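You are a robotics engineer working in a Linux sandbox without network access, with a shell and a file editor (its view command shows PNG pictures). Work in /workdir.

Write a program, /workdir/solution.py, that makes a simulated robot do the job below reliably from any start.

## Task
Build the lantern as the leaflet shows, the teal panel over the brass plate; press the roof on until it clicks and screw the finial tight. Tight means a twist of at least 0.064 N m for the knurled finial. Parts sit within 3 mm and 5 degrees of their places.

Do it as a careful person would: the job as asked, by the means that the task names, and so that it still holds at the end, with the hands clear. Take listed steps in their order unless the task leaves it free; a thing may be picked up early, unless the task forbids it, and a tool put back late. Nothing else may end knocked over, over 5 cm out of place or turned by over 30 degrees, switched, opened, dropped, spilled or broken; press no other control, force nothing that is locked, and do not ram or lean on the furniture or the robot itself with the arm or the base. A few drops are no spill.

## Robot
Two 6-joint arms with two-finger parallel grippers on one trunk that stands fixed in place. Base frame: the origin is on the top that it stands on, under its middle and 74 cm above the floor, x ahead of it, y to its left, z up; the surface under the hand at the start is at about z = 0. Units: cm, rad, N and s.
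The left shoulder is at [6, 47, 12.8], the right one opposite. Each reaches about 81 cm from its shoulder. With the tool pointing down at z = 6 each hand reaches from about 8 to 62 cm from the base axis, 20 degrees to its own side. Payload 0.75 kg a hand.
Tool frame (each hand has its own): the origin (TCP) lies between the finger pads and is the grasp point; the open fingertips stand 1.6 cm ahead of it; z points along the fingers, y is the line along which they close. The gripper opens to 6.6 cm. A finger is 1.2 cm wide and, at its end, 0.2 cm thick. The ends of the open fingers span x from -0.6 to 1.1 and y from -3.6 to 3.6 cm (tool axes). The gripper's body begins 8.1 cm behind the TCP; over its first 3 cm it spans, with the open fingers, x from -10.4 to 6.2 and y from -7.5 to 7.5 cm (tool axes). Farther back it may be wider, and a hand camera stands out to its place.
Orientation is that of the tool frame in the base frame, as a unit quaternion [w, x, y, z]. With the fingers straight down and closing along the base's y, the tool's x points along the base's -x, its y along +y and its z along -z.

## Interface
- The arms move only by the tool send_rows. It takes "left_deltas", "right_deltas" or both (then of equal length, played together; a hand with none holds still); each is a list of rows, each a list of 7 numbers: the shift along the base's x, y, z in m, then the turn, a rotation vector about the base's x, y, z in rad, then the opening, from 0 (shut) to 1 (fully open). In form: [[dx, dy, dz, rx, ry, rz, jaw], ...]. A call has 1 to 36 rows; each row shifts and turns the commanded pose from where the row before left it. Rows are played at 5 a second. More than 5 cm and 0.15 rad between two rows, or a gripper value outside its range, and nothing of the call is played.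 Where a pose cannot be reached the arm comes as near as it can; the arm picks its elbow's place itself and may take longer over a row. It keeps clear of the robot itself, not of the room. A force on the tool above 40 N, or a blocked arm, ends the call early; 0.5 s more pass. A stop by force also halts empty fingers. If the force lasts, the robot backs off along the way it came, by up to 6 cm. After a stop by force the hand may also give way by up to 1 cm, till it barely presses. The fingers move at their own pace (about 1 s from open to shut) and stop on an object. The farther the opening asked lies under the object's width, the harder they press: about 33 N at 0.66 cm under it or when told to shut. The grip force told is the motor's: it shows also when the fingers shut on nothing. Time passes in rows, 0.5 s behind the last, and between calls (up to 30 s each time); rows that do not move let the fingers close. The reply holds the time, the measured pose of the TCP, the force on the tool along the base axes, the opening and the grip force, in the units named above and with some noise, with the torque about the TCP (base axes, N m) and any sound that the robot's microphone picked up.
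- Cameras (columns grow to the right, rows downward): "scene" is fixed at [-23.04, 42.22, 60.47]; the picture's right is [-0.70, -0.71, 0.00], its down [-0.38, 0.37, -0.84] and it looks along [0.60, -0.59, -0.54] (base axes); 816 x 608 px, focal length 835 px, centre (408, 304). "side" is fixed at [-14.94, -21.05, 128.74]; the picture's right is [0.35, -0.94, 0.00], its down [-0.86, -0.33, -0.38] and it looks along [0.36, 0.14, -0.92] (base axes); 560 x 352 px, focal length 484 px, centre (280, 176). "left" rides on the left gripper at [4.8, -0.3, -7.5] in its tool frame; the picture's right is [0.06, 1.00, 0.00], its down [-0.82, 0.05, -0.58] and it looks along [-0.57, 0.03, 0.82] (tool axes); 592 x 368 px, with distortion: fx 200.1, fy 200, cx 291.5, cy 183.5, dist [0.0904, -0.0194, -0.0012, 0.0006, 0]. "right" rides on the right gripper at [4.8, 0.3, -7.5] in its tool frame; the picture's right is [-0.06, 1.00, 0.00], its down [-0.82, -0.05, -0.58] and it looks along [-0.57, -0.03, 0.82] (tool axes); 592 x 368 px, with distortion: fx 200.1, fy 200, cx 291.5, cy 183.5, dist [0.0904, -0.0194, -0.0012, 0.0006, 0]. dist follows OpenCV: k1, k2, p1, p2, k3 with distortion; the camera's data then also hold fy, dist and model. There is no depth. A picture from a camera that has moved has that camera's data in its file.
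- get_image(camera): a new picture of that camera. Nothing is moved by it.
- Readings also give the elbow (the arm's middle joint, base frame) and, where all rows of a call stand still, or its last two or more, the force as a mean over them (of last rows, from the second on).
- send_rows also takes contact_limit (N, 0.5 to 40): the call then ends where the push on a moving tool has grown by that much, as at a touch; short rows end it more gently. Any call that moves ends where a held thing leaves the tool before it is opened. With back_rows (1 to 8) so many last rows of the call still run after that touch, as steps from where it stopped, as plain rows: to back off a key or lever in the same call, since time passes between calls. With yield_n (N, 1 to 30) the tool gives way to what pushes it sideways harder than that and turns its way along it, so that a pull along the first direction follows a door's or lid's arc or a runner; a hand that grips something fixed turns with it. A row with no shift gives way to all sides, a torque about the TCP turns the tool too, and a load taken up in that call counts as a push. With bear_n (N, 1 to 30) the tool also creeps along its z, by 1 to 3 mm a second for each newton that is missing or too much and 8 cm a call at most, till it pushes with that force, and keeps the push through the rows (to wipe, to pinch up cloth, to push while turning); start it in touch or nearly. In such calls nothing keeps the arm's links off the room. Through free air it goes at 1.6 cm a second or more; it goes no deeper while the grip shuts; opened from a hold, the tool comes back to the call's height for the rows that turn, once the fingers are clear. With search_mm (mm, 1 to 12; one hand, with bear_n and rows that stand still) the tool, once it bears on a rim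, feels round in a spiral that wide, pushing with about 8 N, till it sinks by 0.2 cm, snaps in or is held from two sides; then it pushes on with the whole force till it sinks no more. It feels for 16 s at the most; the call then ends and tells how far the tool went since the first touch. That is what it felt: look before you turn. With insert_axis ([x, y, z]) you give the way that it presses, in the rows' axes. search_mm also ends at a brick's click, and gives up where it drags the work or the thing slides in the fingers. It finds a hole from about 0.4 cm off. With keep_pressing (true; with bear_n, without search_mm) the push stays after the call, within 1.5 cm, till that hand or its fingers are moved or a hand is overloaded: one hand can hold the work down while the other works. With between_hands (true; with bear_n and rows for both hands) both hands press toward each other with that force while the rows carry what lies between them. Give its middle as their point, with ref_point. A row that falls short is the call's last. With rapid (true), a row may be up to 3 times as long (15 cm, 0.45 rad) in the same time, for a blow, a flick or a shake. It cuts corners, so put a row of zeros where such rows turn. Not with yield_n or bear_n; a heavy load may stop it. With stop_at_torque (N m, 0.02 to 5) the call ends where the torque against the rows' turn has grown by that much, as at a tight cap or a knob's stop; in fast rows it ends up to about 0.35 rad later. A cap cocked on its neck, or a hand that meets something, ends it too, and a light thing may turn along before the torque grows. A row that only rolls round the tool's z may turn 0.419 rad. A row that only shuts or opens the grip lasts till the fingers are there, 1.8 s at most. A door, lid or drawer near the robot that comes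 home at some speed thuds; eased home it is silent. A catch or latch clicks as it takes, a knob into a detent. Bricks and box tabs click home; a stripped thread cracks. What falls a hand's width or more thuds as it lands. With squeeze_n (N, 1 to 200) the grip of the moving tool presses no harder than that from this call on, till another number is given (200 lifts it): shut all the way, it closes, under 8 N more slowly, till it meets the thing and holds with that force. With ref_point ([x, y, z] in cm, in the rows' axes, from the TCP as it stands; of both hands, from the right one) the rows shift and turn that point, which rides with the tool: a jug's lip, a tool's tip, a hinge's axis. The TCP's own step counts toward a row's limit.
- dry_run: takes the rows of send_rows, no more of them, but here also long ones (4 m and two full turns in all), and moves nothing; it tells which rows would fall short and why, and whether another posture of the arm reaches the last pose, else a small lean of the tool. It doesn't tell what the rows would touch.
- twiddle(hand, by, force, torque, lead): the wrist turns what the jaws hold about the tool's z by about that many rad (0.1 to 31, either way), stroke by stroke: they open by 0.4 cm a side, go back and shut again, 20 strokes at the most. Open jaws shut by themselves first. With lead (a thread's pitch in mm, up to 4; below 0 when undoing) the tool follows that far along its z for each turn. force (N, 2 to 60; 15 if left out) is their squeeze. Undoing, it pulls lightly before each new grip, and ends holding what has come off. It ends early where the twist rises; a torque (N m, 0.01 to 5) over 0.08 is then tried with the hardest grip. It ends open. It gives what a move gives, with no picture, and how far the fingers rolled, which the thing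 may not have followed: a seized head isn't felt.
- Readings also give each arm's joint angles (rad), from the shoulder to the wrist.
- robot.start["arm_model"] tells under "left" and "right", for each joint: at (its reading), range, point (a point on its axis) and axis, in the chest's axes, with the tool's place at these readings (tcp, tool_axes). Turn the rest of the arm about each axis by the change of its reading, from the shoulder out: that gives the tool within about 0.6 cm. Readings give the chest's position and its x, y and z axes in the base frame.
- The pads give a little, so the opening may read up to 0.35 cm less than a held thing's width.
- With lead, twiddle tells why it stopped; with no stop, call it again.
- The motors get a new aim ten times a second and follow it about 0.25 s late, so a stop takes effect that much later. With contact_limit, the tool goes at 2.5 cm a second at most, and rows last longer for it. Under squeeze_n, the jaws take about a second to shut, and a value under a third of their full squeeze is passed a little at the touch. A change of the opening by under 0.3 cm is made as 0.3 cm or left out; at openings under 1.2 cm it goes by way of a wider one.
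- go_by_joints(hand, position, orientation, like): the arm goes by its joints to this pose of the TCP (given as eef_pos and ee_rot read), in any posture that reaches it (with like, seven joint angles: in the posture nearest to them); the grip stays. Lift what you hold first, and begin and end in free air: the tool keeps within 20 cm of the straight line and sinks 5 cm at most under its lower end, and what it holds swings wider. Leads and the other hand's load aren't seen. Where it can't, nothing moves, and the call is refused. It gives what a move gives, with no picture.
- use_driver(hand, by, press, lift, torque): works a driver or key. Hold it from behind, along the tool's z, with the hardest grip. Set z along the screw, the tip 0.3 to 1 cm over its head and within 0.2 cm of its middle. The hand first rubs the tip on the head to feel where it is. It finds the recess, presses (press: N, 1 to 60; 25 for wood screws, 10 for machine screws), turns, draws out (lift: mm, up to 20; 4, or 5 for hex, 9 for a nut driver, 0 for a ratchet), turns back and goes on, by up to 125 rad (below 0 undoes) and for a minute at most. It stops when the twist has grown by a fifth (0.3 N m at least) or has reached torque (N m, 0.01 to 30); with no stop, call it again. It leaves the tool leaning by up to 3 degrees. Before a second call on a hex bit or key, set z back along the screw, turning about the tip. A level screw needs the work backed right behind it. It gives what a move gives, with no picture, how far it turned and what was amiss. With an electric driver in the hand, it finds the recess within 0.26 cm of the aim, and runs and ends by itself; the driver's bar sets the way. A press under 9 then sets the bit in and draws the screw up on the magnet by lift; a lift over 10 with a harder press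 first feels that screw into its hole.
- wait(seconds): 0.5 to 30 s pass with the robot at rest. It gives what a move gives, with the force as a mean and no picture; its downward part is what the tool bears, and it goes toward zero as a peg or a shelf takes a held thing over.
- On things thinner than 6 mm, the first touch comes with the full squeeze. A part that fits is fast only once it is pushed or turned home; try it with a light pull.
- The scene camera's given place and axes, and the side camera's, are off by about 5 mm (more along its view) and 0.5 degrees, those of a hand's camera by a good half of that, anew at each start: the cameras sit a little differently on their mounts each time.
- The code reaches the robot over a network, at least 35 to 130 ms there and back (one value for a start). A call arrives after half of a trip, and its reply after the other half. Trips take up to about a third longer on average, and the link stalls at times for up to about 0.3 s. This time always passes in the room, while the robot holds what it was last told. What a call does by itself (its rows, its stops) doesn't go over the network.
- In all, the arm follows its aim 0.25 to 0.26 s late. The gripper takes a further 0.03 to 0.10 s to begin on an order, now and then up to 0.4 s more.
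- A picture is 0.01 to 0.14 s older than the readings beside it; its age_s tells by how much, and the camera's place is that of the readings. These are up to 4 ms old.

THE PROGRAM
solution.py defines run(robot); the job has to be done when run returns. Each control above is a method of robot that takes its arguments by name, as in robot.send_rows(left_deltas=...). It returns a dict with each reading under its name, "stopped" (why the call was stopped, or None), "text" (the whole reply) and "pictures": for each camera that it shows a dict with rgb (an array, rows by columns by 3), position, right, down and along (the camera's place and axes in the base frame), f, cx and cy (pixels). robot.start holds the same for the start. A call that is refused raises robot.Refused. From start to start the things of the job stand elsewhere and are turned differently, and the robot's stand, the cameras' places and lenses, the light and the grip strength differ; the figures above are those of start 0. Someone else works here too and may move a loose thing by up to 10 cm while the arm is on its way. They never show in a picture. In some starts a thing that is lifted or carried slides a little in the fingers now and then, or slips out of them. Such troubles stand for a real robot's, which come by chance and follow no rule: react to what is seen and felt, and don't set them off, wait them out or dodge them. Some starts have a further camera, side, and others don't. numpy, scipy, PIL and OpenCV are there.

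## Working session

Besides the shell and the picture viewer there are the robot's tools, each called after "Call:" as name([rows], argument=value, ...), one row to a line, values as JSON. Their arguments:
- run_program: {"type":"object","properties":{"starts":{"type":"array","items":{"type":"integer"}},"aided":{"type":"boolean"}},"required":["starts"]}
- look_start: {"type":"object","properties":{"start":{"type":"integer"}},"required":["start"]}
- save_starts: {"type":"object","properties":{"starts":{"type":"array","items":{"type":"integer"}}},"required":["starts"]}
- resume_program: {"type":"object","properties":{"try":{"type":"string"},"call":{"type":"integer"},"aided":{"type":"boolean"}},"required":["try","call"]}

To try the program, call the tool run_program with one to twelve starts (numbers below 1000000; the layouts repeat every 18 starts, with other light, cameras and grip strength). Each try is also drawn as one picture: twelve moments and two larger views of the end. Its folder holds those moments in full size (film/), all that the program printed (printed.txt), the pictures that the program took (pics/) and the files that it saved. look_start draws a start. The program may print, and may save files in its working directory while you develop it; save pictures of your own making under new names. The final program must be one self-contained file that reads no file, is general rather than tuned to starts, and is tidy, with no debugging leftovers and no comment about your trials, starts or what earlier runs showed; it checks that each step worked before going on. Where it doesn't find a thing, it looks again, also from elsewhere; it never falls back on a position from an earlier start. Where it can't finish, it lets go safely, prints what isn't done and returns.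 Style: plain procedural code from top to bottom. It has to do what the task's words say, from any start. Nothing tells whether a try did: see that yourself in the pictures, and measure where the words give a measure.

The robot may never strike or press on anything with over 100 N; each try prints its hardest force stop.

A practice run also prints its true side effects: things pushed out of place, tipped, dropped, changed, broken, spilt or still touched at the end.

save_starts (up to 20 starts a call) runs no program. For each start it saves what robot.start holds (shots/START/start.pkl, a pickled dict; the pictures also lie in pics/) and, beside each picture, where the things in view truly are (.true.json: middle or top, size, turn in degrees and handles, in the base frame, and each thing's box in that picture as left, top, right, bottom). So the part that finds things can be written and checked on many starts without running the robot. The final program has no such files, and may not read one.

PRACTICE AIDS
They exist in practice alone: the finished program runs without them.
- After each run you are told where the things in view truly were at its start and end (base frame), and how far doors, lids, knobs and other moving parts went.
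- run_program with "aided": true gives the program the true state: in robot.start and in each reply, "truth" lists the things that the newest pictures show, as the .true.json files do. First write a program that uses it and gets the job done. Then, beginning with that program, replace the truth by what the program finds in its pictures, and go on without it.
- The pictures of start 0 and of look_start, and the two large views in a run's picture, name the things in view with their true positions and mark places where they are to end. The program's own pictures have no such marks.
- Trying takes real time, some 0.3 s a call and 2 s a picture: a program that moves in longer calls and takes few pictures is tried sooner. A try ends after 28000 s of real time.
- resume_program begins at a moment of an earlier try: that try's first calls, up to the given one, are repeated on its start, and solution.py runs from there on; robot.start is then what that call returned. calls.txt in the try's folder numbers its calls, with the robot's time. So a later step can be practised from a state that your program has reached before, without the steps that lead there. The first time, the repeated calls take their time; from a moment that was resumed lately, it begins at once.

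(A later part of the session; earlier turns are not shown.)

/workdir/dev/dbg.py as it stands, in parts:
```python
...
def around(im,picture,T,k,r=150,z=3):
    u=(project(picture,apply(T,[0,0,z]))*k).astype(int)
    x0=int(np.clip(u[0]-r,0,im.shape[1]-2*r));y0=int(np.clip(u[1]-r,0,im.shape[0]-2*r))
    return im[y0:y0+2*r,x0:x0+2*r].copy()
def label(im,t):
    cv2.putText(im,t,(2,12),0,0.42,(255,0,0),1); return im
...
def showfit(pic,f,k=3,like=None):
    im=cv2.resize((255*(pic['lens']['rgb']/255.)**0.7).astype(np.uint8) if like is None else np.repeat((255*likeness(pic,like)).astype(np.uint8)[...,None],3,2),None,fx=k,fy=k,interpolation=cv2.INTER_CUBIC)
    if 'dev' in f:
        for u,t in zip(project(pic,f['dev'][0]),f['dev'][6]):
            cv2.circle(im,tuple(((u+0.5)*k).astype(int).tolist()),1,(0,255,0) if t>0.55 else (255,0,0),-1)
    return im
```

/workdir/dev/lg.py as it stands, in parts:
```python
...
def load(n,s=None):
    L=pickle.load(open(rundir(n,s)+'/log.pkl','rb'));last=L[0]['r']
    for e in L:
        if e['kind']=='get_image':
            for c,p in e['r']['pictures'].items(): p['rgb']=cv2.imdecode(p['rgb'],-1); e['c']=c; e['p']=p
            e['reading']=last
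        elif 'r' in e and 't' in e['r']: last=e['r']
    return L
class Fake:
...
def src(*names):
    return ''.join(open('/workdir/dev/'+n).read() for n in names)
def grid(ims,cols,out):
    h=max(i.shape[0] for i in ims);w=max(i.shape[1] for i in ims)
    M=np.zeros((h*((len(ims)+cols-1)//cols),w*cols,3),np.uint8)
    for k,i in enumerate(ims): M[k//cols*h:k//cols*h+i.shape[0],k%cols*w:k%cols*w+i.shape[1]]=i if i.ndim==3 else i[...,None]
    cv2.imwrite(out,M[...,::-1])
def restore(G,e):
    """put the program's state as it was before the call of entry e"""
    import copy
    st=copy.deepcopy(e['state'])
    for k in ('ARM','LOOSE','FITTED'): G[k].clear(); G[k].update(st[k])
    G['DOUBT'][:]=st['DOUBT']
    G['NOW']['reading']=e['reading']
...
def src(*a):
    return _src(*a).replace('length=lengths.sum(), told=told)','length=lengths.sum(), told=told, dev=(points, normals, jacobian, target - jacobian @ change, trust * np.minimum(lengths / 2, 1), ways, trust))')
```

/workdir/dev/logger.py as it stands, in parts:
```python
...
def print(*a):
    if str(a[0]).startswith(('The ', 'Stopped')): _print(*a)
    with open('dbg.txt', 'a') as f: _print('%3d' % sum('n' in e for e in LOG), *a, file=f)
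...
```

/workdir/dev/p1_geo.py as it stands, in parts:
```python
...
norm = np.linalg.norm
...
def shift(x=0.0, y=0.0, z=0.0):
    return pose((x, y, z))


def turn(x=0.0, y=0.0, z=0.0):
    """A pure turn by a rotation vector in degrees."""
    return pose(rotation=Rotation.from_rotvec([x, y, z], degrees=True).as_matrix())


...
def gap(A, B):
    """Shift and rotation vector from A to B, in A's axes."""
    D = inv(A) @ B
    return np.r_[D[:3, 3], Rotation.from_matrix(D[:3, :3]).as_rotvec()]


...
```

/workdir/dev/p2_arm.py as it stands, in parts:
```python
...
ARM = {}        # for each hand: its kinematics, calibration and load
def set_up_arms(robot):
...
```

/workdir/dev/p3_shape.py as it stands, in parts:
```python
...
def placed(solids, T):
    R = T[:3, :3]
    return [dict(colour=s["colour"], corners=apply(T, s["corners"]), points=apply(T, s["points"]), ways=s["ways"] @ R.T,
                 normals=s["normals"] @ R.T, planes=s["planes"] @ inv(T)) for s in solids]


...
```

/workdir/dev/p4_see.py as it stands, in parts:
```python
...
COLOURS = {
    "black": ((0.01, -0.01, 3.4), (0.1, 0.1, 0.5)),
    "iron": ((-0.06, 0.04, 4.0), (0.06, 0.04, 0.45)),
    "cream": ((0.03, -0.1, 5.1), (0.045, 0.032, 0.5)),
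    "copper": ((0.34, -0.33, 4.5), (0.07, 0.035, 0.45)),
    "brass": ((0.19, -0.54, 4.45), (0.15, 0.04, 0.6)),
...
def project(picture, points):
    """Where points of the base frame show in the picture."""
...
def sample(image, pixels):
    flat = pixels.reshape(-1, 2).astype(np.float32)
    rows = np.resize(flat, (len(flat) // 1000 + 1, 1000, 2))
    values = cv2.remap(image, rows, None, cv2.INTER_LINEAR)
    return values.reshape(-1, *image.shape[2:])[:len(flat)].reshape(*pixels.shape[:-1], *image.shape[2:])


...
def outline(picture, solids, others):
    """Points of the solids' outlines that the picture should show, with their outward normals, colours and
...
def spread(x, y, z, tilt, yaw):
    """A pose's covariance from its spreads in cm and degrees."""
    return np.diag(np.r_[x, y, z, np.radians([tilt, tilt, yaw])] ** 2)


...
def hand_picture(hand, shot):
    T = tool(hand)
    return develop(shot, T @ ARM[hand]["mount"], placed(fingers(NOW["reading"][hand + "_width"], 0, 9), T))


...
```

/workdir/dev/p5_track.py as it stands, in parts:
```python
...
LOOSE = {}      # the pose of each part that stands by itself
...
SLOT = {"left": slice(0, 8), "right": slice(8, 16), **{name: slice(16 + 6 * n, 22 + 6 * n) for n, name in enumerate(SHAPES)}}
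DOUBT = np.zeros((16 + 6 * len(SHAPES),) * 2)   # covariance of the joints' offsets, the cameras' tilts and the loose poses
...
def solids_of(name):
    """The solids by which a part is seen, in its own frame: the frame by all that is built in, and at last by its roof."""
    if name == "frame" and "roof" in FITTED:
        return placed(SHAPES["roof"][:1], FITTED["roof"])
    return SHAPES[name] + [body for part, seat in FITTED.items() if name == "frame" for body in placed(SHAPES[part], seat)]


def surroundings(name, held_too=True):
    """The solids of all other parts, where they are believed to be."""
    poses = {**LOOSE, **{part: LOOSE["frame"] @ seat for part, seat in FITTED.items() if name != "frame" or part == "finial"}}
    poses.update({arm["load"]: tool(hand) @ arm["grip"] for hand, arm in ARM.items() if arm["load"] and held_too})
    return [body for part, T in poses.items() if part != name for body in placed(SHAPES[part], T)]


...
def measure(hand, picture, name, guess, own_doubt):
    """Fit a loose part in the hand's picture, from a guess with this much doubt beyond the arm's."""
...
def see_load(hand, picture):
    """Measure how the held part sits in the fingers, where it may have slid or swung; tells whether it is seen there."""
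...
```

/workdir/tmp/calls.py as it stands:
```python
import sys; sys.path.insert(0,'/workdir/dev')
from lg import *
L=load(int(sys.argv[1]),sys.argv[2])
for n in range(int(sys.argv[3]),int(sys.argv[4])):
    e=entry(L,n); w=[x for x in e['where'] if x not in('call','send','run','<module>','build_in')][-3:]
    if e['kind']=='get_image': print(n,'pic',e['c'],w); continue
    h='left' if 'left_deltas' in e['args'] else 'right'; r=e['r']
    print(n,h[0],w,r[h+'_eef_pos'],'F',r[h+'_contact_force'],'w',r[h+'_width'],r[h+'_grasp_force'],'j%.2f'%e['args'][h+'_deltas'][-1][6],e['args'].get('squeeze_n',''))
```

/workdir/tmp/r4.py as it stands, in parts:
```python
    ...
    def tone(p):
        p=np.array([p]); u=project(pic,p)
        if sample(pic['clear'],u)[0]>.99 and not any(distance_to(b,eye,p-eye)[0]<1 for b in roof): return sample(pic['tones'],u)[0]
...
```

Call:
run_program(starts=[153,149])

```text
start 153: the program ran to its end; ended at 529 s after 301 calls; force stops 0; side effects: none; picture: runs/073_start153/film.png
truly, at the start (base frame, cm): lantern frame middle [26.4, -7.3, 4.8], turned 46.0 degrees; teal lantern panel middle [36.9, 23.3, 4.5], turned -96.0 degrees; pink lantern panel middle [26.6, 24.3, 4.5], turned -96.0 degrees; brown lantern panel middle [41.6, 22.8, 4.5], turned -96.0 degrees; gold lantern panel middle [31.6, 23.8, 4.5], turned -96.0 degrees; battery candle middle [27.5, -28.6, 3.9], turned -88.0 degrees; lantern roof middle [37.7, -35.2, 3.2], turned -88.0 degrees; knurled finial middle [27.3, -37.6, 2.1], turned -88.0 degrees; panel tray middle [34.2, 23.5, 0.9], turned -96.0 degrees; lantern tray middle [33.2, -34.4, 0.6], turned -88.0 degrees; fretwork lantern leaflet middle [60.0, -9.7, 13.3], turned -89.0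 degrees; pink t-shirt middle [31.5, 50.7, 2.2], its own corners (two of the hem, then the upper outer ends) [[33.8, 45.6, 0.3], [30.9, 51.1, 0.2], [37.7, 53.9, 0.1], [20.0, 46.3, 0.2]], the middle of its top edge [28.0, 55.2, 0.2], 22% lying open
truly, at the end (base frame, cm): lantern frame middle [16.2, 0.3, 4.8], turned 20.0 degrees; teal lantern panel middle [17.4, -2.9, 5.6], turned 20.0 degrees; pink lantern panel middle [19.5, 1.5, 5.6], turned -71.0 degrees; brown lantern panel middle [15.0, 3.6, 5.6], turned 20.0 degrees; gold lantern panel middle [13.0, -0.9, 5.6], turned -70.0 degrees; battery candle middle [16.2, 0.3, 5.0], turned -64.0 degrees; lantern roof middle [16.2, 0.3, 11.6], turned -70.0 degrees; knurled finial middle [16.2, 0.3, 14.9], turned 96.0 degrees; lantern tray middle [33.2, -34.4, 0.6], turned -88.0 degrees; panel tray middle [34.3, 23.5, 0.9], turned -96.0 degrees; pink t-shirt middle [31.5, 50.7, 2.2], its own corners (two of the hem, then the upper outer ends) [[33.8, 45.6, 0.3], [30.9, 51.1, 0.2], [37.7, 53.9, 0.1], [20.0, 46.3, 0.2]], the middle of its top edge [28.0, 55.2, 0.2], 22% lying open; fretwork lantern leaflet middle [60.0, -9.7, 13.3], turned -89.0 degrees
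The lantern is built.
real 379 s, cpu 35 s

start 149: the program ran to its end; ended at 612 s after 358 calls; force stops 0; side effects: none; picture: runs/073_start149/film.png
truly, at the start (base frame, cm): lantern frame middle [30.5, 0.4, 4.8], turned -15.0 degrees; teal lantern panel middle [36.2, 24.4, 4.5], turned -98.0 degrees; pink lantern panel middle [26.0, 25.9, 4.5], turned -98.0 degrees; brown lantern panel middle [40.9, 23.7, 4.5], turned -98.0 degrees; gold lantern panel middle [31.0, 25.1, 4.5], turned -98.0 degrees; battery candle middle [27.4, -17.6, 3.9], turned -80.0 degrees; lantern roof middle [38.4, -22.8, 3.2], turned -80.0 degrees; knurled finial middle [28.4, -26.5, 2.1], turned -80.0 degrees; panel tray middle [33.6, 24.7, 0.9], turned -98.0 degrees; lantern tray middle [33.8, -22.6, 0.6], turned -80.0 degrees; fretwork lantern leaflet middle [60.7, -2.4, 13.3], turned -87.0 degrees; pink t-shirt middle [31.5, 50.7, 2.2], its own corners (two of the hem, then the upper outer ends) [[33.8, 45.7, 0.3], [30.9, 51.1, 0.2], [37.7, 54.0, 0.1], [20.0, 46.3, 0.2]], the middle of its top edge [28.0, 55.2, 0.2], 22% lying open
truly, at the end (base frame, cm): lantern frame middle [15.4, -0.3, 4.8], turned -46.0 degrees; teal lantern panel middle [13.0, -2.6, 5.6], turned -46.0 degrees; pink lantern panel middle [17.9, -2.7, 5.6], turned 44.0 degrees; brown lantern panel middle [17.9, 2.1, 5.6], turned -46.0 degrees; gold lantern panel middle [12.3, 20.0, 3.0], turned 0.0 degrees; battery candle middle [15.5, -0.2, 5.0], turned -39.0 degrees; lantern roof middle [38.4, -22.8, 3.2], turned -80.0 degrees; knurled finial middle [28.4, -26.5, 2.1], turned -80.0 degrees; panel tray middle [33.6, 24.8, 0.9], turned -98.0 degrees; lantern tray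 middle [33.8, -22.6, 0.6], turned -80.0 degrees; pink t-shirt middle [31.5, 50.7, 2.2], its own corners (two of the hem, then the upper outer ends) [[33.8, 45.7, 0.3], [30.9, 51.1, 0.2], [37.7, 54.0, 0.1], [20.0, 46.3, 0.2]], the middle of its top edge [28.0, 55.2, 0.2], 22% lying open; fretwork lantern leaflet middle [60.7, -2.4, 13.3], turned -87.0 degrees
Stopped: the gold panel doesn't go into its grooves. Not done: fitting the gold, fitting the roof, fitting the finial, tightening the finial.
real 456 s, cpu 41 s
```

```bash
cd /workdir; python - <<'E'
import cv2,numpy as np
n=['102_left','104_left','107_left','113_left','116_right','120_left']
ims=[cv2.imread('runs/072_start153/pics/%s.png'%k) for k in n]
for k,i in zip(n,ims): cv2.putText(i,k,(5,20),0,0.7,(0,255,255),2)
cv2.imwrite('tmp/a.png',np.vstack([np.hstack(ims[i:i+2]) for i in (0,2,4)]))
E
cut -c1-140 runs/073_start149/dbg.txt | sed -n '1,200p' | tail -62
```

```text
 52 teal gripped left 0.19
 57   hover [ 0.06 -0.05  0.01] grip [0.4  0.04 6.82] 
 59   lower [-0.16  0.14  0.35] 
 63   lower [-0.11  0.1   0.48] 
 69   left teal [ 0.   -0.01 -0.01] 
 76 pink gripped left 0.18
 85   hover [-0.06 -0.04  0.14] grip [0.68 0.   6.71] 
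 87   lower [-0.11  0.02 -0.14] 
 91   lower [-0.24 -0.06 -0.06] 
 97   left pink [ 0.   -0.03  0.03] 
104 brown gripped left 0.18
111   hover [0.03 0.05 0.02] grip [0.3  0.03 6.51] 
113   lower [-0.02 -0.04  0.  ] 
117   lower [-0.01 -0.01 -0.17] 
122   left brown [-0.    0.02  0.01] 
132 gold gripped left 0.18
137   hover [-0.06 -0.03  0.24] grip [ 0.28 -0.    6.39] 
139   lower [-0.27 -0.08 -0.16] 
144   hover [ 0.03 -0.04 -0.23] grip [0.16 0.01 7.38] 
146   lower [ 0.02 -0.11 -0.31] 
150   lower [-0.12  0.2   1.8 ] 
160   squared [-0.08  0.    0.2 ] score 1.44
170   hover [ 0.04 -0.05  0.01] grip [0.18 0.02 6.84] 
172   lower [-0.3  -0.04 -0.  ] 
179   hover [0.07 0.07 0.05] grip [0.18 0.03 6.84] 
181   lower [-0.07  0.15  0.36] 
185   lower [0.47 0.29 1.94] 
195   squared [ 1.52  0.   -0.2 ] score 1.24
199   squared [-0.08  0.    0.2 ] score 1.47
205   hover [0.   0.06 0.11] grip [0.28 0.03 6.95] 
207   lower [-0.08  0.05 -0.05] 
211   lower [1.34 0.12 1.85] 
220   squared [0.04 0.   0.2 ] score 1.55
224   hover [-0.02  0.04 -0.07] grip [0.34 0.03 6.81] 
226   lower [ 0.09 -0.05  0.27] 
230   lower [0.82 0.09 1.37] 
233   lower [1.06 0.27 2.26] 
243   squared [-1.36  0.    0.4 ] score 0.85
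247   squared [0.04 0.   0.2 ] score 1.45
253   hover [ 0.07  0.01 -0.07] grip [0.42 0.03 6.94] 
255   lower [-0.1   0.04  0.16] 
259   lower [1.48 0.02 1.92] 
269   squared [-0.76  0.    0.4 ] score 1.31
273   squared [0.04 0.   0.2 ] score 1.54
277   hover [-0.04 -0.04 -0.11] grip [0.43 0.03 6.84] 
279   lower [0.03 0.09 0.15] 
283   lower [1.17 0.14 1.55] 
293   squared [0.  0.  0.3] score 1.44
299   hover [ 0.01  0.   -0.16] grip [0.3  0.03 6.92] 
301   lower [-0.08 -0.04 -0.05] 
305   lower [1.35 0.08 1.92] 
314   squared [-0.6  0.   0.3] score 1.27
318   squared [-0.04  0.    0.2 ] score 1.47
322   hover [ 0.05  0.04 -0.17] grip [0.19 0.03 6.9 ] 
324   lower [-0.36 -0.05 -0.29] 
331   hover [ 0.04 -0.04  0.07] grip [0.19 0.02 6.9 ] 
333   lower [-0.16 -0.03 -0.22] 
337   lower [1.36 0.06 1.62] 
346   squared [-0.04  0.    0.1 ] score 1.43
350   hover [-0.    0.05 -0.08] grip [0.2  0.03 6.98] 
352   lower [-0.27 -0.06  0.01] 
353 Stopped: the gold panel doesn't go into its grooves. Not done: fitting the gold, fitting the roof, fitting the finial, tightening the fi
```

View /workdir/tmp/a.png

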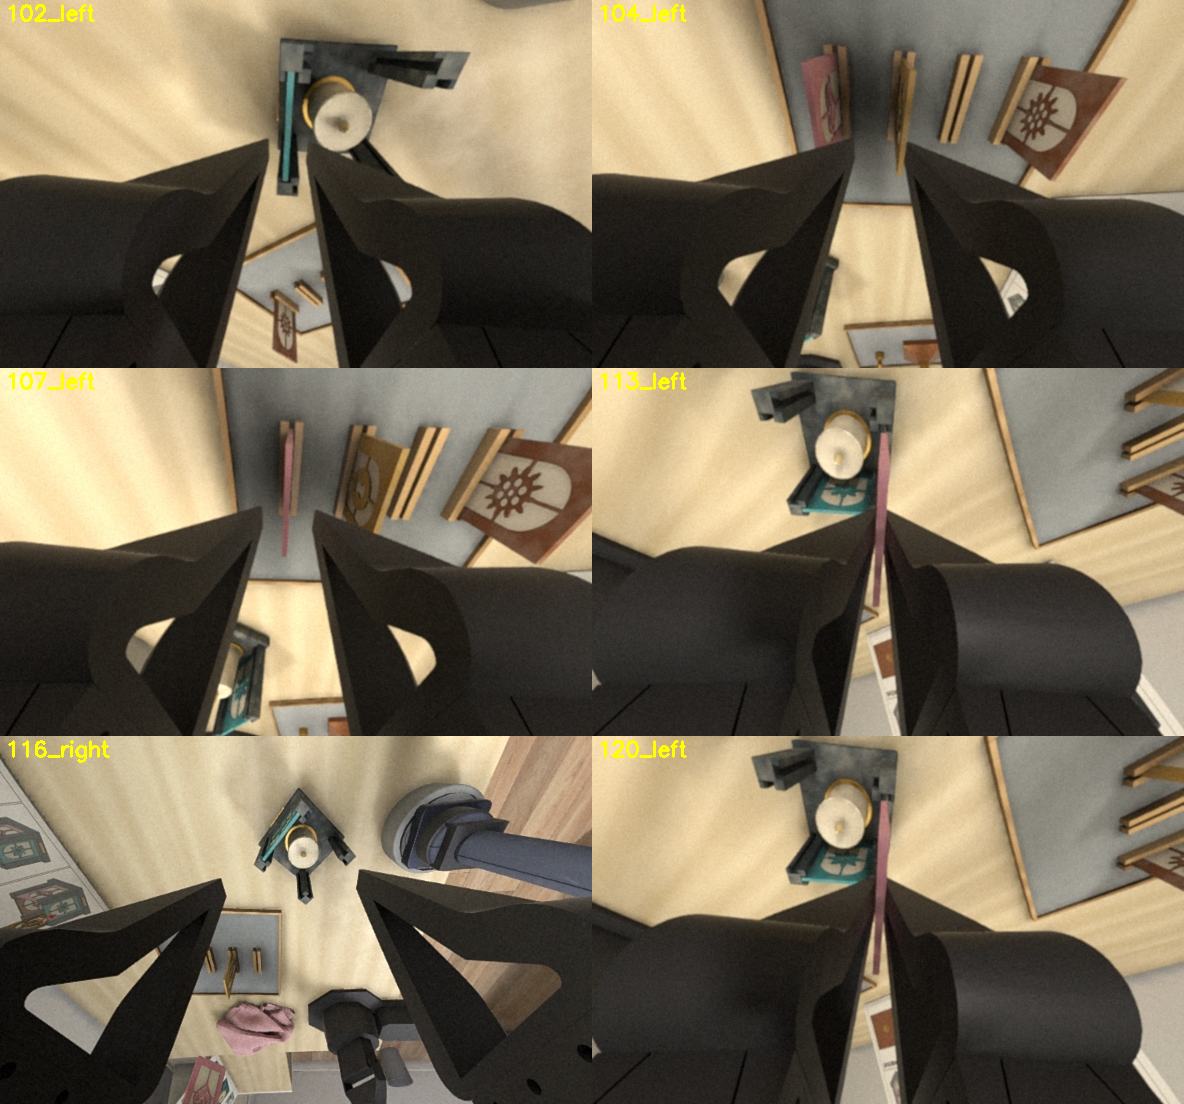

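```bash
cd /workdir && cat dev/lg.py dev/dbg.py | cut -c1-200; cat > tmp/r6.py <<'E'
import sys; sys.path.insert(0,'dev')
from lg import *
import os
if not os.path.exists('tmp/hoverpics.pkl'):
    S=[]
    for d in sorted(glob.glob('runs/070_*')+glob.glob('runs/071_*')+glob.glob('runs/073_*')):
        L=load(int(d[5:8]),d.split('start')[1]); st={k:v for k,v in L[0]['r'].items() if k!='pictures'}
        es=[e for e in L if e['kind']=='get_image' and 'hover' in e['where'] and 'roof' not in e['state']['FITTED']]
        seen=set()
        for e in es:
            k=e['state']['ARM'][e['c']]['load']
            if k not in seen: seen.add(k); S.append((k,d[5:],st,e))
    pickle.dump(S,open('tmp/hoverpics.pkl','wb'))
S=pickle.load(open('tmp/hoverpics.pkl','rb'))
exec(src('p1_geo.py','p2_arm.py','p3_shape.py','p4_see.py','p5_track.py','dbg.py'))
res={}
for k,d,st,e in S:
    set_up_arms(Fake(st)); restore(globals(),e); h=e['c']
    pic=hand_picture(h,e['p']); T=LOOSE['frame']
    see_load(h,pic)
    f=measure(h,pic,'frame',T,DOUBT[SLOT['frame'],SLOT['frame']]+spread(.25,.25,0,0,1.5))
    res.setdefault(d,[]).append((k,e['n'],f['share'],f['shown'],norm((f['pose']-T)[:2,3])))
for d,r in res.items(): print(d[-3:],' '.join('%s%d %.2f(%.1f)'%(k[:2],n,s,m) for k,n,s,sh,m in r))
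E
python tmp/r6.py
```

```text
# helpers to load practice logs
import pickle,glob,sys,types,numpy as np,cv2
np.set_printoptions(precision=2,suppress=True,linewidth=220)
def rundir(n,s=None):
    if n<0: return sorted(glob.glob('/workdir/runs/*'))[n]
    return sorted(glob.glob('/workdir/runs/%03d_start%s'%(n,'*' if s is None else s)))[0]
def load(n,s=None):
    L=pickle.load(open(rundir(n,s)+'/log.pkl','rb'));last=L[0]['r']
    for e in L:
        if e['kind']=='get_image':
            for c,p in e['r']['pictures'].items(): p['rgb']=cv2.imdecode(p['rgb'],-1); e['c']=c; e['p']=p
            e['reading']=last
        elif 'r' in e and 't' in e['r']: last=e['r']
    return L
class Fake:
    def __init__(s,start): s.start=start
def src(*names):
    return ''.join(open('/workdir/dev/'+n).read() for n in names)
def grid(ims,cols,out):
    h=max(i.shape[0] for i in ims);w=max(i.shape[1] for i in ims)
    M=np.zeros((h*((len(ims)+cols-1)//cols),w*cols,3),np.uint8)
    for k,i in enumerate(ims): M[k//cols*h:k//cols*h+i.shape[0],k%cols*w:k%cols*w+i.shape[1]]=i if i.ndim==3 else i[...,None]
    cv2.imwrite(out,M[...,::-1])
def restore(G,e):
    """put the program's state as it was before the call of entry e"""
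    import copy
    st=copy.deepcopy(e['state'])
    for k in ('ARM','LOOSE','FITTED'): G[k].clear(); G[k].update(st[k])
    G['DOUBT'][:]=st['DOUBT']
    G['NOW']['reading']=e['reading']
def entry(L,n): return next(e for e in L if e.get('n')==n)
_src=src
def src(*a):
    return _src(*a).replace('length=lengths.sum(), told=told)','length=lengths.sum(), told=told, dev=(points, normals, jacobian, target - jacobian @ change, trust * np.minimum(lengths / 2, 1), ways, t
def draw(picture, solids, others=(), k=1, crop=None, colour=(0,255,0), im=None):
    if im is None: im=cv2.resize((255*(picture['lens']['rgb']/255.)**0.7).astype(np.uint8),None,fx=k,fy=k,interpolation=cv2.INTER_CUBIC)
    P=outline(picture,solids,list(others))[0]
    for u in project(picture,P) if len(P) else []:
        x,y=((u+0.5)*k).astype(int)
        if 0<=y<im.shape[0] and 0<=x<im.shape[1]: im[y,x]=colour
    return im
def around(im,picture,T,k,r=150,z=3):
    u=(project(picture,apply(T,[0,0,z]))*k).astype(int)
    x0=int(np.clip(u[0]-r,0,im.shape[1]-2*r));y0=int(np.clip(u[1]-r,0,im.shape[0]-2*r))
    return im[y0:y0+2*r,x0:x0+2*r].copy()
def label(im,t):
    cv2.putText(im,t,(2,12),0,0.42,(255,0,0),1); return im
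KEY=dict(frame='lantern frame',candle='battery candle',roof='lantern roof',finial='knurled finial',**{n:n+' lantern panel' for n in PANELS})
def truths(r):
    out={}
    for t in r.get('truth',[]):
        for n,k in KEY.items():
            if t['name']==k: out[n]=upright(*t['centre'][:2],t['foot_top_z'][0],t['yaw'])
    return out
def showfit(pic,f,k=3,like=None):
    im=cv2.resize((255*(pic['lens']['rgb']/255.)**0.7).astype(np.uint8) if like is None else np.repeat((255*likeness(pic,like)).astype(np.uint8)[...,None],3,2),None,fx=k,fy=k,interpolation=cv2.INTER_C
    if 'dev' in f:
        for u,t in zip(project(pic,f['dev'][0]),f['dev'][6]):
            cv2.circle(im,tuple(((u+0.5)*k).astype(int).tolist()),1,(0,255,0) if t>0.55 else (255,0,0),-1)
    return im
124 ca37 0.97(0.3) te61 0.96(0.1) pi95 0.97(0.1) br126 0.95(0.1) go163 0.93(0.0) ro275 0.96(0.1)
125 ca34 0.98(0.3) te56 0.96(0.3) pi85 0.95(0.0) br112 0.98(0.1) go145 0.92(0.1) ro173 0.98(0.0)
126 ca35 0.97(0.2) te56 0.96(0.4) pi79 0.97(0.2) br106 0.98(0.1) go160 0.98(0.1) ro196 0.96(0.2)
127 ca28 0.96(0.1) te62 0.89(0.1) pi88 0.96(0.0) br118 0.84(0.0) go146 0.97(0.1) ro171 0.91(0.0)
128 ca31 0.97(0.2) te53 0.95(0.2) pi80 0.90(0.1) br112 0.99(0.1) go144 0.82(0.1) ro177 0.96(0.0)
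129 ca37 0.95(0.1) te61 0.93(0.2) pi91 0.88(0.0) br116 0.98(0.1) go155 0.98(0.0) ro183 0.98(0.0)
130 ca33 0.91(0.1) te60 0.99(0.2) pi91 0.95(0.1) br119 0.98(0.1) go174 0.99(0.1) ro201 0.94(0.1)
131 ca30 0.96(0.1) te51 0.97(0.2) pi76 0.99(0.1) br105 0.91(0.0) go131 0.98(0.1) ro156 0.97(0.1)
132 ca32 0.96(0.2) te55 0.93(0.2) pi86 0.96(0.1) br109 0.96(0.1) go137 0.99(0.1) ro175 0.97(0.2)
133 ca35 0.93(0.0) te70 0.83(0.2) pi100 0.98(0.2) br130 0.86(0.1) go154 0.95(0.1) ro191 0.94(0.1)
134 ca50 0.97(0.2) te88 0.95(0.1) pi120 0.96(0.1) br145 0.91(0.1) go169 0.95(0.1) ro202 0.93(0.1)
135 ca32 0.94(0.1) te56 0.96(0.3) pi80 0.89(0.1) br113 0.98(0.1) go148 0.98(0.0) ro187 0.98(0.1)
136 ca31 0.98(0.3) te58 0.94(0.3) pi88 0.95(0.1) br118 0.98(0.1) go144 0.95(0.2) ro180 0.92(0.2)
137 ca32 0.92(0.2) te61 0.91(0.2) pi85 0.96(0.1) br123 0.93(0.1) go149 0.98(0.1) ro217 0.95(0.1)
138 ca29 0.98(0.2) te54 0.94(0.2) pi90 0.88(0.1) br115 0.96(0.1) go139 0.94(0.1) ro169 0.98(0.1)
139 ca28 0.93(0.0) te50 0.91(0.1) pi72 0.95(0.1) br95 0.85(0.1) go125 0.96(0.0) ro163 0.98(0.1)
140 ca33 0.95(0.1) te55 0.98(0.0) pi84 0.89(0.1) br112 0.99(0.1) go142 0.84(0.0) ro174 0.88(0.1)
141 ca30 0.98(0.1) te51 0.93(0.1) pi75 0.96(0.2) br100 0.95(0.0) go127 0.98(0.1) ro152 0.97(0.3)
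142 ca31 0.96(0.4) te56 0.89(0.2) pi81 0.95(0.0) br115 0.94(0.1) go143 0.93(0.1) ro174 0.90(0.1)
143 ca36 0.99(0.2) te61 0.93(0.3) pi119 0.95(0.1) br150 0.92(0.1) go181 0.93(0.0) ro215 0.97(0.1)
144 ca27 0.96(0.0) te51 0.96(0.9) pi95 0.91(0.2) br120 0.99(0.1) go154 0.98(0.1) ro190 0.94(0.2)
145 ca27 0.93(0.2) te49 0.99(0.1) pi73 0.99(0.1) br104 0.96(0.0) go140 0.97(0.1) ro165 0.87(0.2)
146 ca35 0.99(0.2) te57 0.97(0.0) pi82 0.93(0.1) br105 0.96(0.0) go141 0.94(0.2) ro174 0.98(0.0)
147 ca31 0.91(0.1) te53 0.94(0.1) pi78 0.87(0.0) br104 0.97(0.0) go130 0.97(0.1) ro158 0.98(0.1)
149 ca33 0.91(0.1) te55 0.92(0.2) pi79 0.98(0.1) br107 0.97(0.1) go135 0.97(0.0)
153 ca32 0.92(0.1) te60 0.94(0.5) pi84 0.75(0.1) br119 0.88(0.0) go150 0.78(0.0) ro183 0.98(0.0)
```

```bash
cd /workdir && cat > tmp/r7.py <<'E'
import sys; sys.path.insert(0,'dev')
from lg import *
S=pickle.load(open('tmp/hoverpics.pkl','rb'))
exec(src('p1_geo.py','p2_arm.py','p3_shape.py','p4_see.py','p5_track.py','dbg.py'))
ims=[]
for k,d,st,e in S:
    if d[-3:]+':'+str(e['n']) not in sys.argv[1:]: continue
    set_up_arms(Fake(st)); restore(globals(),e); h=e['c']
    pic=hand_picture(h,e['p']); T=LOOSE['frame']
    see_load(h,pic)
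    f=measure(h,pic,'frame',T,DOUBT[SLOT['frame'],SLOT['frame']]+spread(.25,.25,0,0,1.5))
    ims.append(label(around(showfit(pic,f,2),pic,T,2,190,6),d[-3:]+' %.2f'%f['share']))
    P,N,_,_,_,_,tr=f['dev'][:7]
    pix=project(pic,P-N*0.25); t=sample(pic['tones'],pix)
    print(d,'missed tone',np.percentile(t[tr<0.55],[25,50,75],axis=0).T.round(2).tolist(),'hit',np.median(t[tr>0.55],axis=0), 'cast',np.median(np.log(e['p']['rgb'][-70:-10,10:100]+4.).reshape(-1,3),axis=0))
grid(ims,3,'tmp/a.png')
E
python tmp/r7.py 153:84 153:150 128:144 133:70 140:142 127:118
```

```text
070_start127 missed tone [[0.04, 0.22, 0.23], [-0.21, -0.16, -0.08], [4.31, 4.42, 4.66]] hit [-0.05 -0.01  4.52] cast [3.83 3.74 3.71]
070_start128 missed tone [[0.13, 0.14, 0.19], [-0.53, -0.37, -0.29], [4.56, 4.62, 4.69]] hit [-0.03 -0.01  4.37] cast [3.66 3.64 3.56]
070_start133 missed tone [[-0.62, -0.07, -0.03], [-0.08, -0.06, 0.01], [4.47, 4.62, 4.71]] hit [-0.05 -0.04  4.28] cast [3.56 3.61 3.64]
071_start140 missed tone [[0.14, 0.16, 0.17], [-0.45, -0.42, -0.17], [4.53, 4.66, 4.72]] hit [-0.03 -0.02  4.25] cast [3.56 3.53 3.5 ]
073_start153 missed tone [[-0.03, 0.0, 0.3], [-0.07, -0.04, 0.01], [4.5, 4.64, 4.81]] hit [-0.04 -0.05  4.34] cast [3.69 3.64 3.56]
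073_start153 missed tone [[-0.03, -0.01, -0.0], [-0.09, -0.07, -0.05], [4.38, 4.51, 4.78]] hit [-0.02 -0.03  4.46] cast [3.69 3.64 3.56]
```

View /workdir/tmp/a.png

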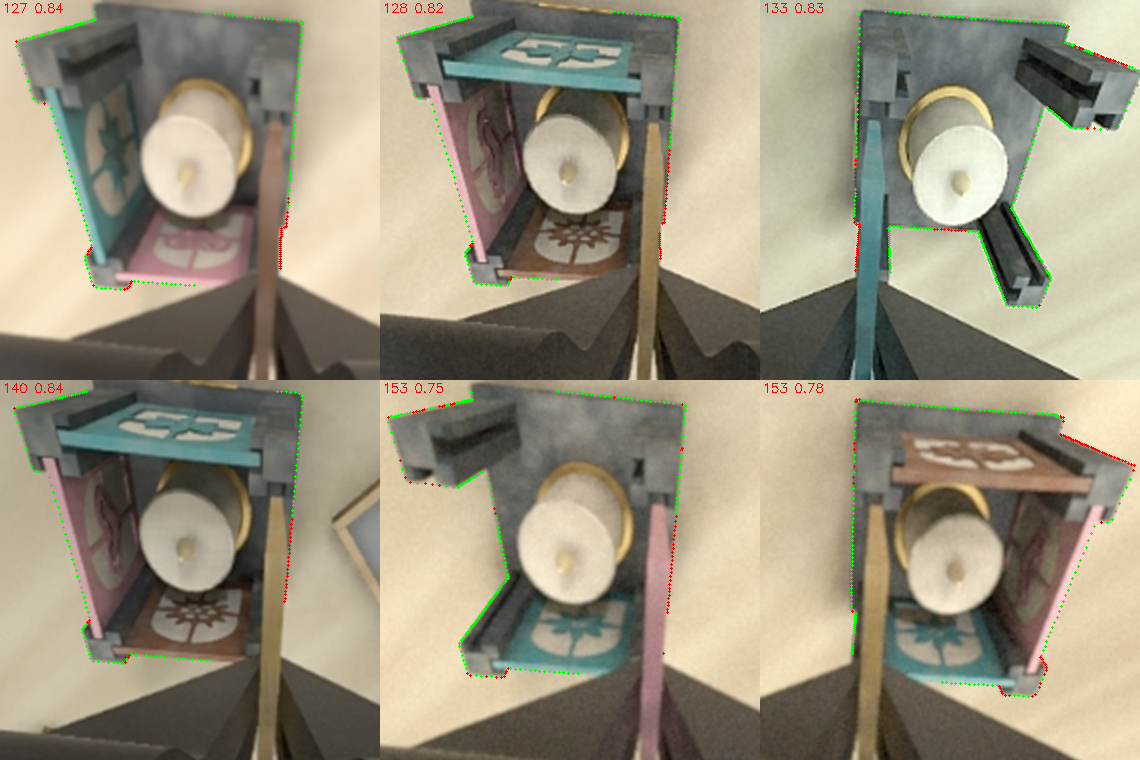

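```bash
cd /workdir && cat > tmp/r8.py <<'E'
import sys; sys.path.insert(0,'dev')
from lg import *
S=pickle.load(open('tmp/hoverpics.pkl','rb'))
exec(src('p1_geo.py','p2_arm.py','p3_shape.py','p4_see.py','p5_track.py','dbg.py'))
R={}
for k,d,st,e in S:
    set_up_arms(Fake(st)); restore(globals(),e); h=e['c']
    pic=hand_picture(h,e['p']); T=LOOSE['frame']
    see_load(h,pic)
    f=measure(h,pic,'frame',T,DOUBT[SLOT['frame'],SLOT['frame']]+spread(.25,.25,0,0,1.5))
    P,N,C,_,_=outline(pic,placed(solids_of('frame'),f['pose']),surroundings('frame'))
    P,N=P[C=='iron'],N[C=='iron']
    px=norm(P-pic['pose'][:3,3],axis=1)[:,None]/200
    R.setdefault(d[-3:]+h[0],[]).append((sample(pic['tones'],project(pic,P-N*px*2.2)),sample(pic['tones'],project(pic,P+N*px*2.5))))
rows=[]
for d,r in R.items():
    i=np.vstack([a for a,b in r]);o=np.vstack([b for a,b in r])
    m=(i[:,2]>4.35)&(abs(i[:,0])<0.15)
    rows.append([*np.median(i[m],axis=0),m.mean(),np.percentile(i[m,2],90),*np.median(o,axis=0),np.percentile(o[:,2],5)])
rows=np.array(rows); names=list(R)
print('lit inside tone(3), share, p90 bright | outside tone(3), p5 bright')
for q in (0,10,50,90,100): print(q,np.percentile(rows,q,axis=0))
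for j in np.argsort(rows[:,1])[[0,1,2,3,-2,-1]]: print(names[j],rows[j])
E
python tmp/r8.py
```

```text
lit inside tone(3), share, p90 bright | outside tone(3), p5 bright
0 [-0.07 -0.04  4.49  0.12  4.66  0.03 -0.2   4.83  4.37]
10 [-0.06 -0.02  4.52  0.25  4.77  0.04 -0.18  4.95  4.44]
50 [-0.05  0.01  4.56  0.33  4.86  0.06 -0.15  5.07  4.63]
90 [-0.03  0.03  4.6   0.48  4.99  0.08 -0.12  5.17  4.74]
100 [-0.02  0.05  4.66  0.58  5.19  0.09 -0.12  5.26  4.81]
153l [-0.03 -0.04  4.56  0.44  4.84  0.07 -0.19  5.17  4.78]
133l [-0.05 -0.03  4.56  0.39  4.85  0.07 -0.2   5.18  4.58]
140l [-0.04 -0.02  4.51  0.21  4.91  0.05 -0.16  4.97  4.4 ]
149l [-0.02 -0.02  4.53  0.12  4.73  0.06 -0.16  4.88  4.44]
136r [-0.06  0.04  4.62  0.47  4.84  0.05 -0.13  5.11  4.62]
145r [-0.07  0.05  4.66  0.58  5.02  0.04 -0.12  5.17  4.79]
```

```bash
cd /workdir && cat > tmp/r9.py <<'E'
import sys; sys.path.insert(0,'dev')
from lg import *
S=pickle.load(open('tmp/hoverpics.pkl','rb'))+pickle.load(open('tmp/framepics.pkl','rb'))
exec(src('p1_geo.py','p2_arm.py','p3_shape.py','p4_see.py','p5_track.py','dbg.py'))
COLOURS['lit iron']=eval(sys.argv[1])
rng=np.random.default_rng(1); good=[];bad=[];poses=[]
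for n,(k,d,st,e) in enumerate(S):
    set_up_arms(Fake(st)); restore(globals(),e); h=e['c']
    pic=hand_picture(h,e['p']); T=LOOSE['frame']
    if ARM[h]['load']: see_load(h,pic)
    D=DOUBT[SLOT['frame'],SLOT['frame']]+spread(.25,.25,0,0,1.5)
    f=measure(h,pic,'frame',T,D); good.append(f['share']); poses.append(gap(T,f['pose']))
    a=rng.uniform(0,6.28); r=rng.uniform(0.8,5); y=rng.normal(0,8)
    g=measure(h,pic,'frame',shift(r*np.cos(a),r*np.sin(a))@T@turn(z=y),D)
    if norm((g['pose']-f['pose'])[:2,3])>0.4 and g['shown']>0.25: bad.append(g['share'])
print(sys.argv[1],len(good),'good',np.percentile(good,[0,1,5,25,50]),'bad',len(bad),np.percentile(bad,[50,90,97,99,100]),'innov',np.median(norm(np.array(poses)[:,:2],axis=1)).round(3))
pickle.dump(poses,open('tmp/r9_%s.pkl'%sys.argv[2],'wb'))
E
export OMP_NUM_THREADS=1 OPENBLAS_NUM_THREADS=1; nproc
python tmp/r9.py "((-0.06,0.04,4.9),(0.06,0.04,0.25))" a &
python tmp/r9.py "((-0.05,0.005,4.75),(0.05,0.05,0.33))" b &
python tmp/r9.py "((-0.05,0.005,4.75),(0.04,0.045,0.33))" c &
python tmp/r9.py "((-0.05,0.01,4.8),(0.045,0.045,0.3))" d &
wait
python - <<'E'
import pickle,numpy as np
A=np.array(pickle.load(open('tmp/r9_a.pkl','rb')))
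for k in 'bcd':
    B=np.array(pickle.load(open('tmp/r9_%s.pkl'%k,'rb'))); d=np.linalg.norm((A-B)[:,:3],axis=1); print(k,np.percentile(d,[50,90,99,100]).round(3),(A-B).mean(0).round(4))
E
```

```text
1
((-0.05,0.01,4.8),(0.045,0.045,0.3)) 429 good [0.77 0.82 0.86 0.92 0.95] bad 387 [0.13 0.34 0.46 0.55 0.63] innov 0.089
((-0.06,0.04,4.9),(0.06,0.04,0.25)) 429 good [0.75 0.8  0.85 0.91 0.95] bad 387 [0.12 0.33 0.49 0.55 0.64] innov 0.089
((-0.05,0.005,4.75),(0.05,0.05,0.33)) 429 good [0.73 0.82 0.87 0.93 0.96] bad 389 [0.13 0.33 0.44 0.55 0.64] innov 0.089
((-0.05,0.005,4.75),(0.04,0.045,0.33)) 429 good [0.73 0.82 0.85 0.92 0.95] bad 386 [0.13 0.33 0.45 0.55 0.64] innov 0.088
b [0.002 0.004 0.008 0.314] [-0.0007  0.      0.0002 -0.     -0.      0.    ]
c [0.002 0.004 0.007 0.314] [-0.0007 -0.      0.0001  0.     -0.      0.    ]
d [0.002 0.004 0.007 0.01 ] [ 0.     -0.      0.0002 -0.     -0.      0.    ]
```

```bash
cd /workdir && cat > tmp/r10.py <<'E'
import sys; sys.path.insert(0,'dev')
from lg import *
S=pickle.load(open('tmp/hoverpics.pkl','rb'))
exec(src('p1_geo.py','p2_arm.py','p3_shape.py','p4_see.py','p5_track.py','dbg.py'))
k,d,st,e=next(s for s in S if s[1][-3:]=='153' and s[3]['n']==84)
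ims=[]
for tone in [((-0.06,0.04,4.9),(0.06,0.04,0.25)),((-0.05,0.01,4.8),(0.045,0.045,0.3)),((-0.05,0.005,4.75),(0.05,0.05,0.33)),((-0.045,0.0,4.8),(0.045,0.045,0.3))]:
  COLOURS['lit iron']=tone; out=[]
  for n in '113 120 127 137 144 151 159 166'.split():
    try: rgb=cv2.imread('runs/072_start153/pics/%s_left.png'%n)[:,:,::-1].copy()
    except: continue
    set_up_arms(Fake(st)); restore(globals(),e); h=e['c']
    pic=hand_picture(h,{**e['p'],'rgb':rgb}); T=LOOSE['frame']
    see_load(h,pic)
    f=measure(h,pic,'frame',T,DOUBT[SLOT['frame'],SLOT['frame']]+spread(.5,.5,0.1,0.3,2.5))
    out.append(f['share'])
  print(tone,np.array(out))
E
python tmp/r10.py
```

```text
((-0.06, 0.04, 4.9), (0.06, 0.04, 0.25)) [0.68 0.68 0.76 0.72 0.69 0.72 0.68 0.76]
((-0.05, 0.01, 4.8), (0.045, 0.045, 0.3)) [0.77 0.77 0.84 0.78 0.79 0.8  0.79 0.84]
((-0.05, 0.005, 4.75), (0.05, 0.05, 0.33)) [0.83 0.85 0.89 0.85 0.85 0.86 0.84 0.9 ]
((-0.045, 0.0, 4.8), (0.045, 0.045, 0.3)) [0.79 0.83 0.88 0.81 0.83 0.83 0.81 0.88]
```

```bash
cd /workdir && python tmp/r9.py "((-0.045,0.0,4.8),(0.045,0.045,0.3))" e; python tmp/calls.py 73 149 203 213 | cut -c1-170; cat tmp/zoom.py | head -12; python tmp/zoom.py 73 149 190 0 420 260 1.7 205 207 211 253 255 259
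```

```text
((-0.045,0.0,4.8),(0.045,0.045,0.3)) 429 good [0.73 0.82 0.86 0.93 0.96] bad 389 [0.13 0.33 0.45 0.56 0.64] innov 0.088
203 pic left ['g', 'hover', 'take_picture']
204 l ['hover', 'carry', 'move'] [13.88, 2.51, 17.23] F [-0.3, 0.6, -2.4] w 0.18 33.2 j0.00 
205 pic left ['g', 'hover', 'take_picture']
206 l ['lower', 'carry', 'move'] [13.83, 2.5, 16.1] F [-0.6, 7.8, -5.1] w 0.18 32.8 j0.00 
207 pic left ['g', 'lower', 'take_picture']
208 l ['fit_panel', 'set_opening'] [13.84, 2.47, 16.15] F [-0.6, 3.6, -1.8] w 0.27 4.3 j0.00 2.0
209 l ['fit_panel', 'carry', 'move'] [14.21, 2.99, 14.45] F [-0.4, -4.0, 2.2] w 0.28 3.6 j0.00 
210 l ['slide_home', 'runs_free', 'set_opening'] [14.23, 2.99, 14.45] F [1.1, -7.1, 4.0] w 0.18 32.5 j0.00 200
211 l ['lower', 'carry', 'move'] [13.66, 2.6, 13.87] F [-5.5, -1.9, 11.5] w 0.18 33.0 j0.00 
212 l ['slide_home', 'runs_free', 'set_opening'] [13.69, 2.63, 13.84] F [-4.4, -3.6, 12.1] w 0.18 33.1 j0.00 200
import sys; sys.path.insert(0,'/workdir/dev')
from lg import *
# run start x0 y0 x1 y1 scale calls...
L=load(int(sys.argv[1]),sys.argv[2]); x0,y0,x1,y1=map(int,sys.argv[3:7]); sc=float(sys.argv[7]); ims=[]
for n in map(int,sys.argv[8:]):
    e=entry(L,n); im=e['p']['rgb'][y0:y1,x0:x1]
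    im=(255*(im/255.)**0.6).astype(np.uint8); im=cv2.resize(im,None,fx=sc,fy=sc,interpolation=cv2.INTER_CUBIC)
    cv2.putText(im,str(n),(5,20),0,0.7,(255,255,0),2); ims.append(im)
grid(ims,max(1,int(1500/ims[0].shape[1])),'/workdir/tmp/a.png')Traceback (most recent call last):
  File "/workdir/tmp/zoom.py", line 6, in <module>
    e=entry(L,n); im=e['p']['rgb'][y0:y1,x0:x1]
                     ~^^^^^
KeyError: 'p'
```

```bash
cd /workdir && python tmp/calls.py 73 149 144 160 | cut -c1-170;  python tmp/calls.py 73 149 213 216 | cut -c1-170; python - <<'E'
import sys; sys.path.insert(0,'dev')
from lg import *
L=load(73,149)
for e in L:
    if e['kind']=='get_image' and e['n']>130 and ('hover' in e['where'] or 'lower' in e['where'] or 'draw_out' in e['where']):
        T=e['state']['LOOSE']['frame']; print(e['n'],e['where'][-3:-1],T[:2,3],round(np.degrees(np.arctan2(T[1,0],T[0,0])),1),end=' | ')
E
python tmp/zoom.py 73 149 190 0 420 260 1.7 205 207 214 253 255 262
```

```text
144 pic left ['g', 'hover', 'take_picture']
145 l ['lower', 'carry', 'move'] [13.74, 2.53, 16.24] F [-0.2, 1.5, -2.6] w 0.18 32.6 j0.00 
146 pic left ['g', 'lower', 'take_picture']
147 l ['fit_panel', 'set_opening'] [13.78, 2.48, 16.25] F [1.1, -8.5, 1.3] w 0.27 4.4 j0.00 2.0
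148 l ['fit_panel', 'carry', 'move'] [14.57, 3.25, 14.69] F [1.8, -7.8, 4.0] w 0.28 2.7 j0.00 
149 l ['slide_home', 'runs_free', 'set_opening'] [14.56, 3.25, 14.68] F [0.7, -4.0, 2.7] w 0.18 33.0 j0.00 200
150 l ['lower', 'carry', 'move'] [14.67, 3.36, 14.26] F [1.0, 6.1, 15.9] w 0.19 32.9 j0.00 
151 l ['slide_home', 'runs_free', 'set_opening'] [14.57, 3.29, 14.27] F [1.2, 3.2, 16.0] w 0.18 33.3 j0.00 200
152 l ['g', 'draw_out', 'move'] [14.77, 3.49, 17.86] F [-0.4, 0.6, -3.1] w 0.18 33.0 j0.00 
153 pic left ['g', 'draw_out', 'take_picture']
154 l ['stand_aside', 'travel', 'move'] [13.38, 21.05, 8.58] F [-0.3, -0.1, -0.5] w 0.18 33.6 j0.00 
155 l ['stand_aside', 'carry', 'move'] [13.26, 21.45, 6.8] F [-0.7, -2.0, 10.4] w 0.18 32.9 j0.00 
156 l ['fit_panel', 'square_panel', 'set_opening'] [13.3, 21.29, 6.74] F [-0.3, -1.5, 1.8] w 1.28 0.0 j0.20 200
157 l ['square_panel', 'settle', 'move'] [13.16, 22.11, 6.72] F [1.6, -4.8, -1.0] w 1.28 0.1 j0.20 
158 l ['square_panel', 'settle', 'move'] [13.05, 21.91, 6.46] F [-1.1, 3.3, -3.2] w 1.28 0.1 j0.20 
159 l ['fit_panel', 'square_panel', 'set_opening'] [13.05, 21.9, 6.47] F [-0.4, -0.3, -1.4] w 0.18 32.8 j0.00 200
213 l ['g', 'draw_out', 'move'] [13.76, 2.55, 18.47] F [-2.0, 8.2, -4.8] w 0.18 33.3 j0.00 
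214 pic left ['g', 'draw_out', 'take_picture']
215 l ['stand_aside', 'travel', 'move'] [13.27, 21.19, 8.96] F [-0.4, 0.4, 1.1] w 0.18 33.0 j0.00 
135 ['g', 'hover'] [16.12 -0.55] -47.4 | 137 ['g', 'hover'] [16.12 -0.55] -47.4 | 139 ['g', 'lower'] [16.12 -0.56] -47.5 | 142 ['g', 'hover'] [16.12 -0.56] -47.5 | 144 ['g', 'hover'] [16.13 -0.56] -47.5 | 146 ['g', 'lower'] [16.12 -0.56] -47.5 | 153 ['g', 'draw_out'] [16.12 -0.56] -47.5 | 162 ['g', 'hover'] [16.12 -0.56] -47.5 | 164 ['g', 'hover'] [16.12 -0.56] -47.5 | 166 ['g', 'hover'] [16.12 -0.56] -47.4 | 168 ['g', 'hover'] [16.12 -0.56] -47.4 | 170 ['g', 'hover'] [16.12 -0.56] -47.4 | 172 ['g', 'lower'] [16.12 -0.56] -47.4 | 175 ['g', 'hover'] [16.12 -0.56] -47.4 | 177 ['g', 'hover'] [16.12 -0.56] -47.4 | 179 ['g', 'hover'] [16.12 -0.56] -47.4 | 181 ['g', 'lower'] [16.12 -0.56] -47.4 | 188 ['g', 'draw_out'] [16.12 -0.56] -47.4 | 201 ['g', 'hover'] [16.12 -0.56] -47.4 | 203 ['g', 'hover'] [16.12 -0.56] -47.4 | 205 ['g', 'hover'] [16.12 -0.56] -47.4 | 207 ['g', 'lower'] [16.12 -0.56] -47.4 | 214 ['g', 'draw_out'] [16.12 -0.56] -47.4 | 222 ['g', 'hover'] [16.12 -0.56] -47.4 | 224 ['g', 'hover'] [16.12 -0.56] -47.4 | 226 ['g', 'lower'] [16.12 -0.56] -47.4 | 236 ['g', 'draw_out'] [16.12 -0.56] -47.4 | 249 ['g', 'hover'] [16.12 -0.56] -47.4 | 251 ['g', 'hover'] [16.12 -0.56] -47.4 | 253 ['g', 'hover'] [16.12 -0.56] -47.4 | 255 ['g', 'lower'] [16.12 -0.56] -47.4 | 262 ['g', 'draw_out'] [16.12 -0.56] -47.4 | 275 ['g', 'hover'] [16.12 -0.56] -47.4 | 277 ['g', 'hover'] [16.01 -0.53] -48.3 | 279 ['g', 'lower'] [16.02 -0.52] -48.4 | 286 ['g', 'draw_out'] [16.02 -0.52] -48.4 | 295 ['g', 'hover'] [16.02 -0.52] -48.4 | 297 ['g', 'hover'] [15.97 -0.59] -46.2 | 299 ['g', 'hover'] [15.97 -0.57] -46.3 | 301 ['g', 'lower'] [15.97 -0.57] -46.3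 | 308 ['g', 'draw_out'] [15.97 -0.57] -46.3 | 320 ['g', 'hover'] [15.97 -0.57] -46.3 | 322 ['g', 'hover'] [15.96 -0.57] -46.4 | 324 ['g', 'lower'] [15.96 -0.56] -46.4 | 327 ['g', 'hover'] [15.96 -0.56] -46.4 | 329 ['g', 'hover'] [15.95 -0.56] -46.4 | 331 ['g', 'hover'] [15.95 -0.56] -46.4 | 333 ['g', 'lower'] [15.95 -0.56] -46.5 | 340 ['g', 'draw_out'] [15.95 -0.56] -46.5 | 348 ['g', 'hover'] [15.95 -0.56] -46.5 | 350 ['g', 'hover'] [15.95 -0.56] -46.5 | 352 ['g', 'lower'] [15.95 -0.55] -46.5 | 
```

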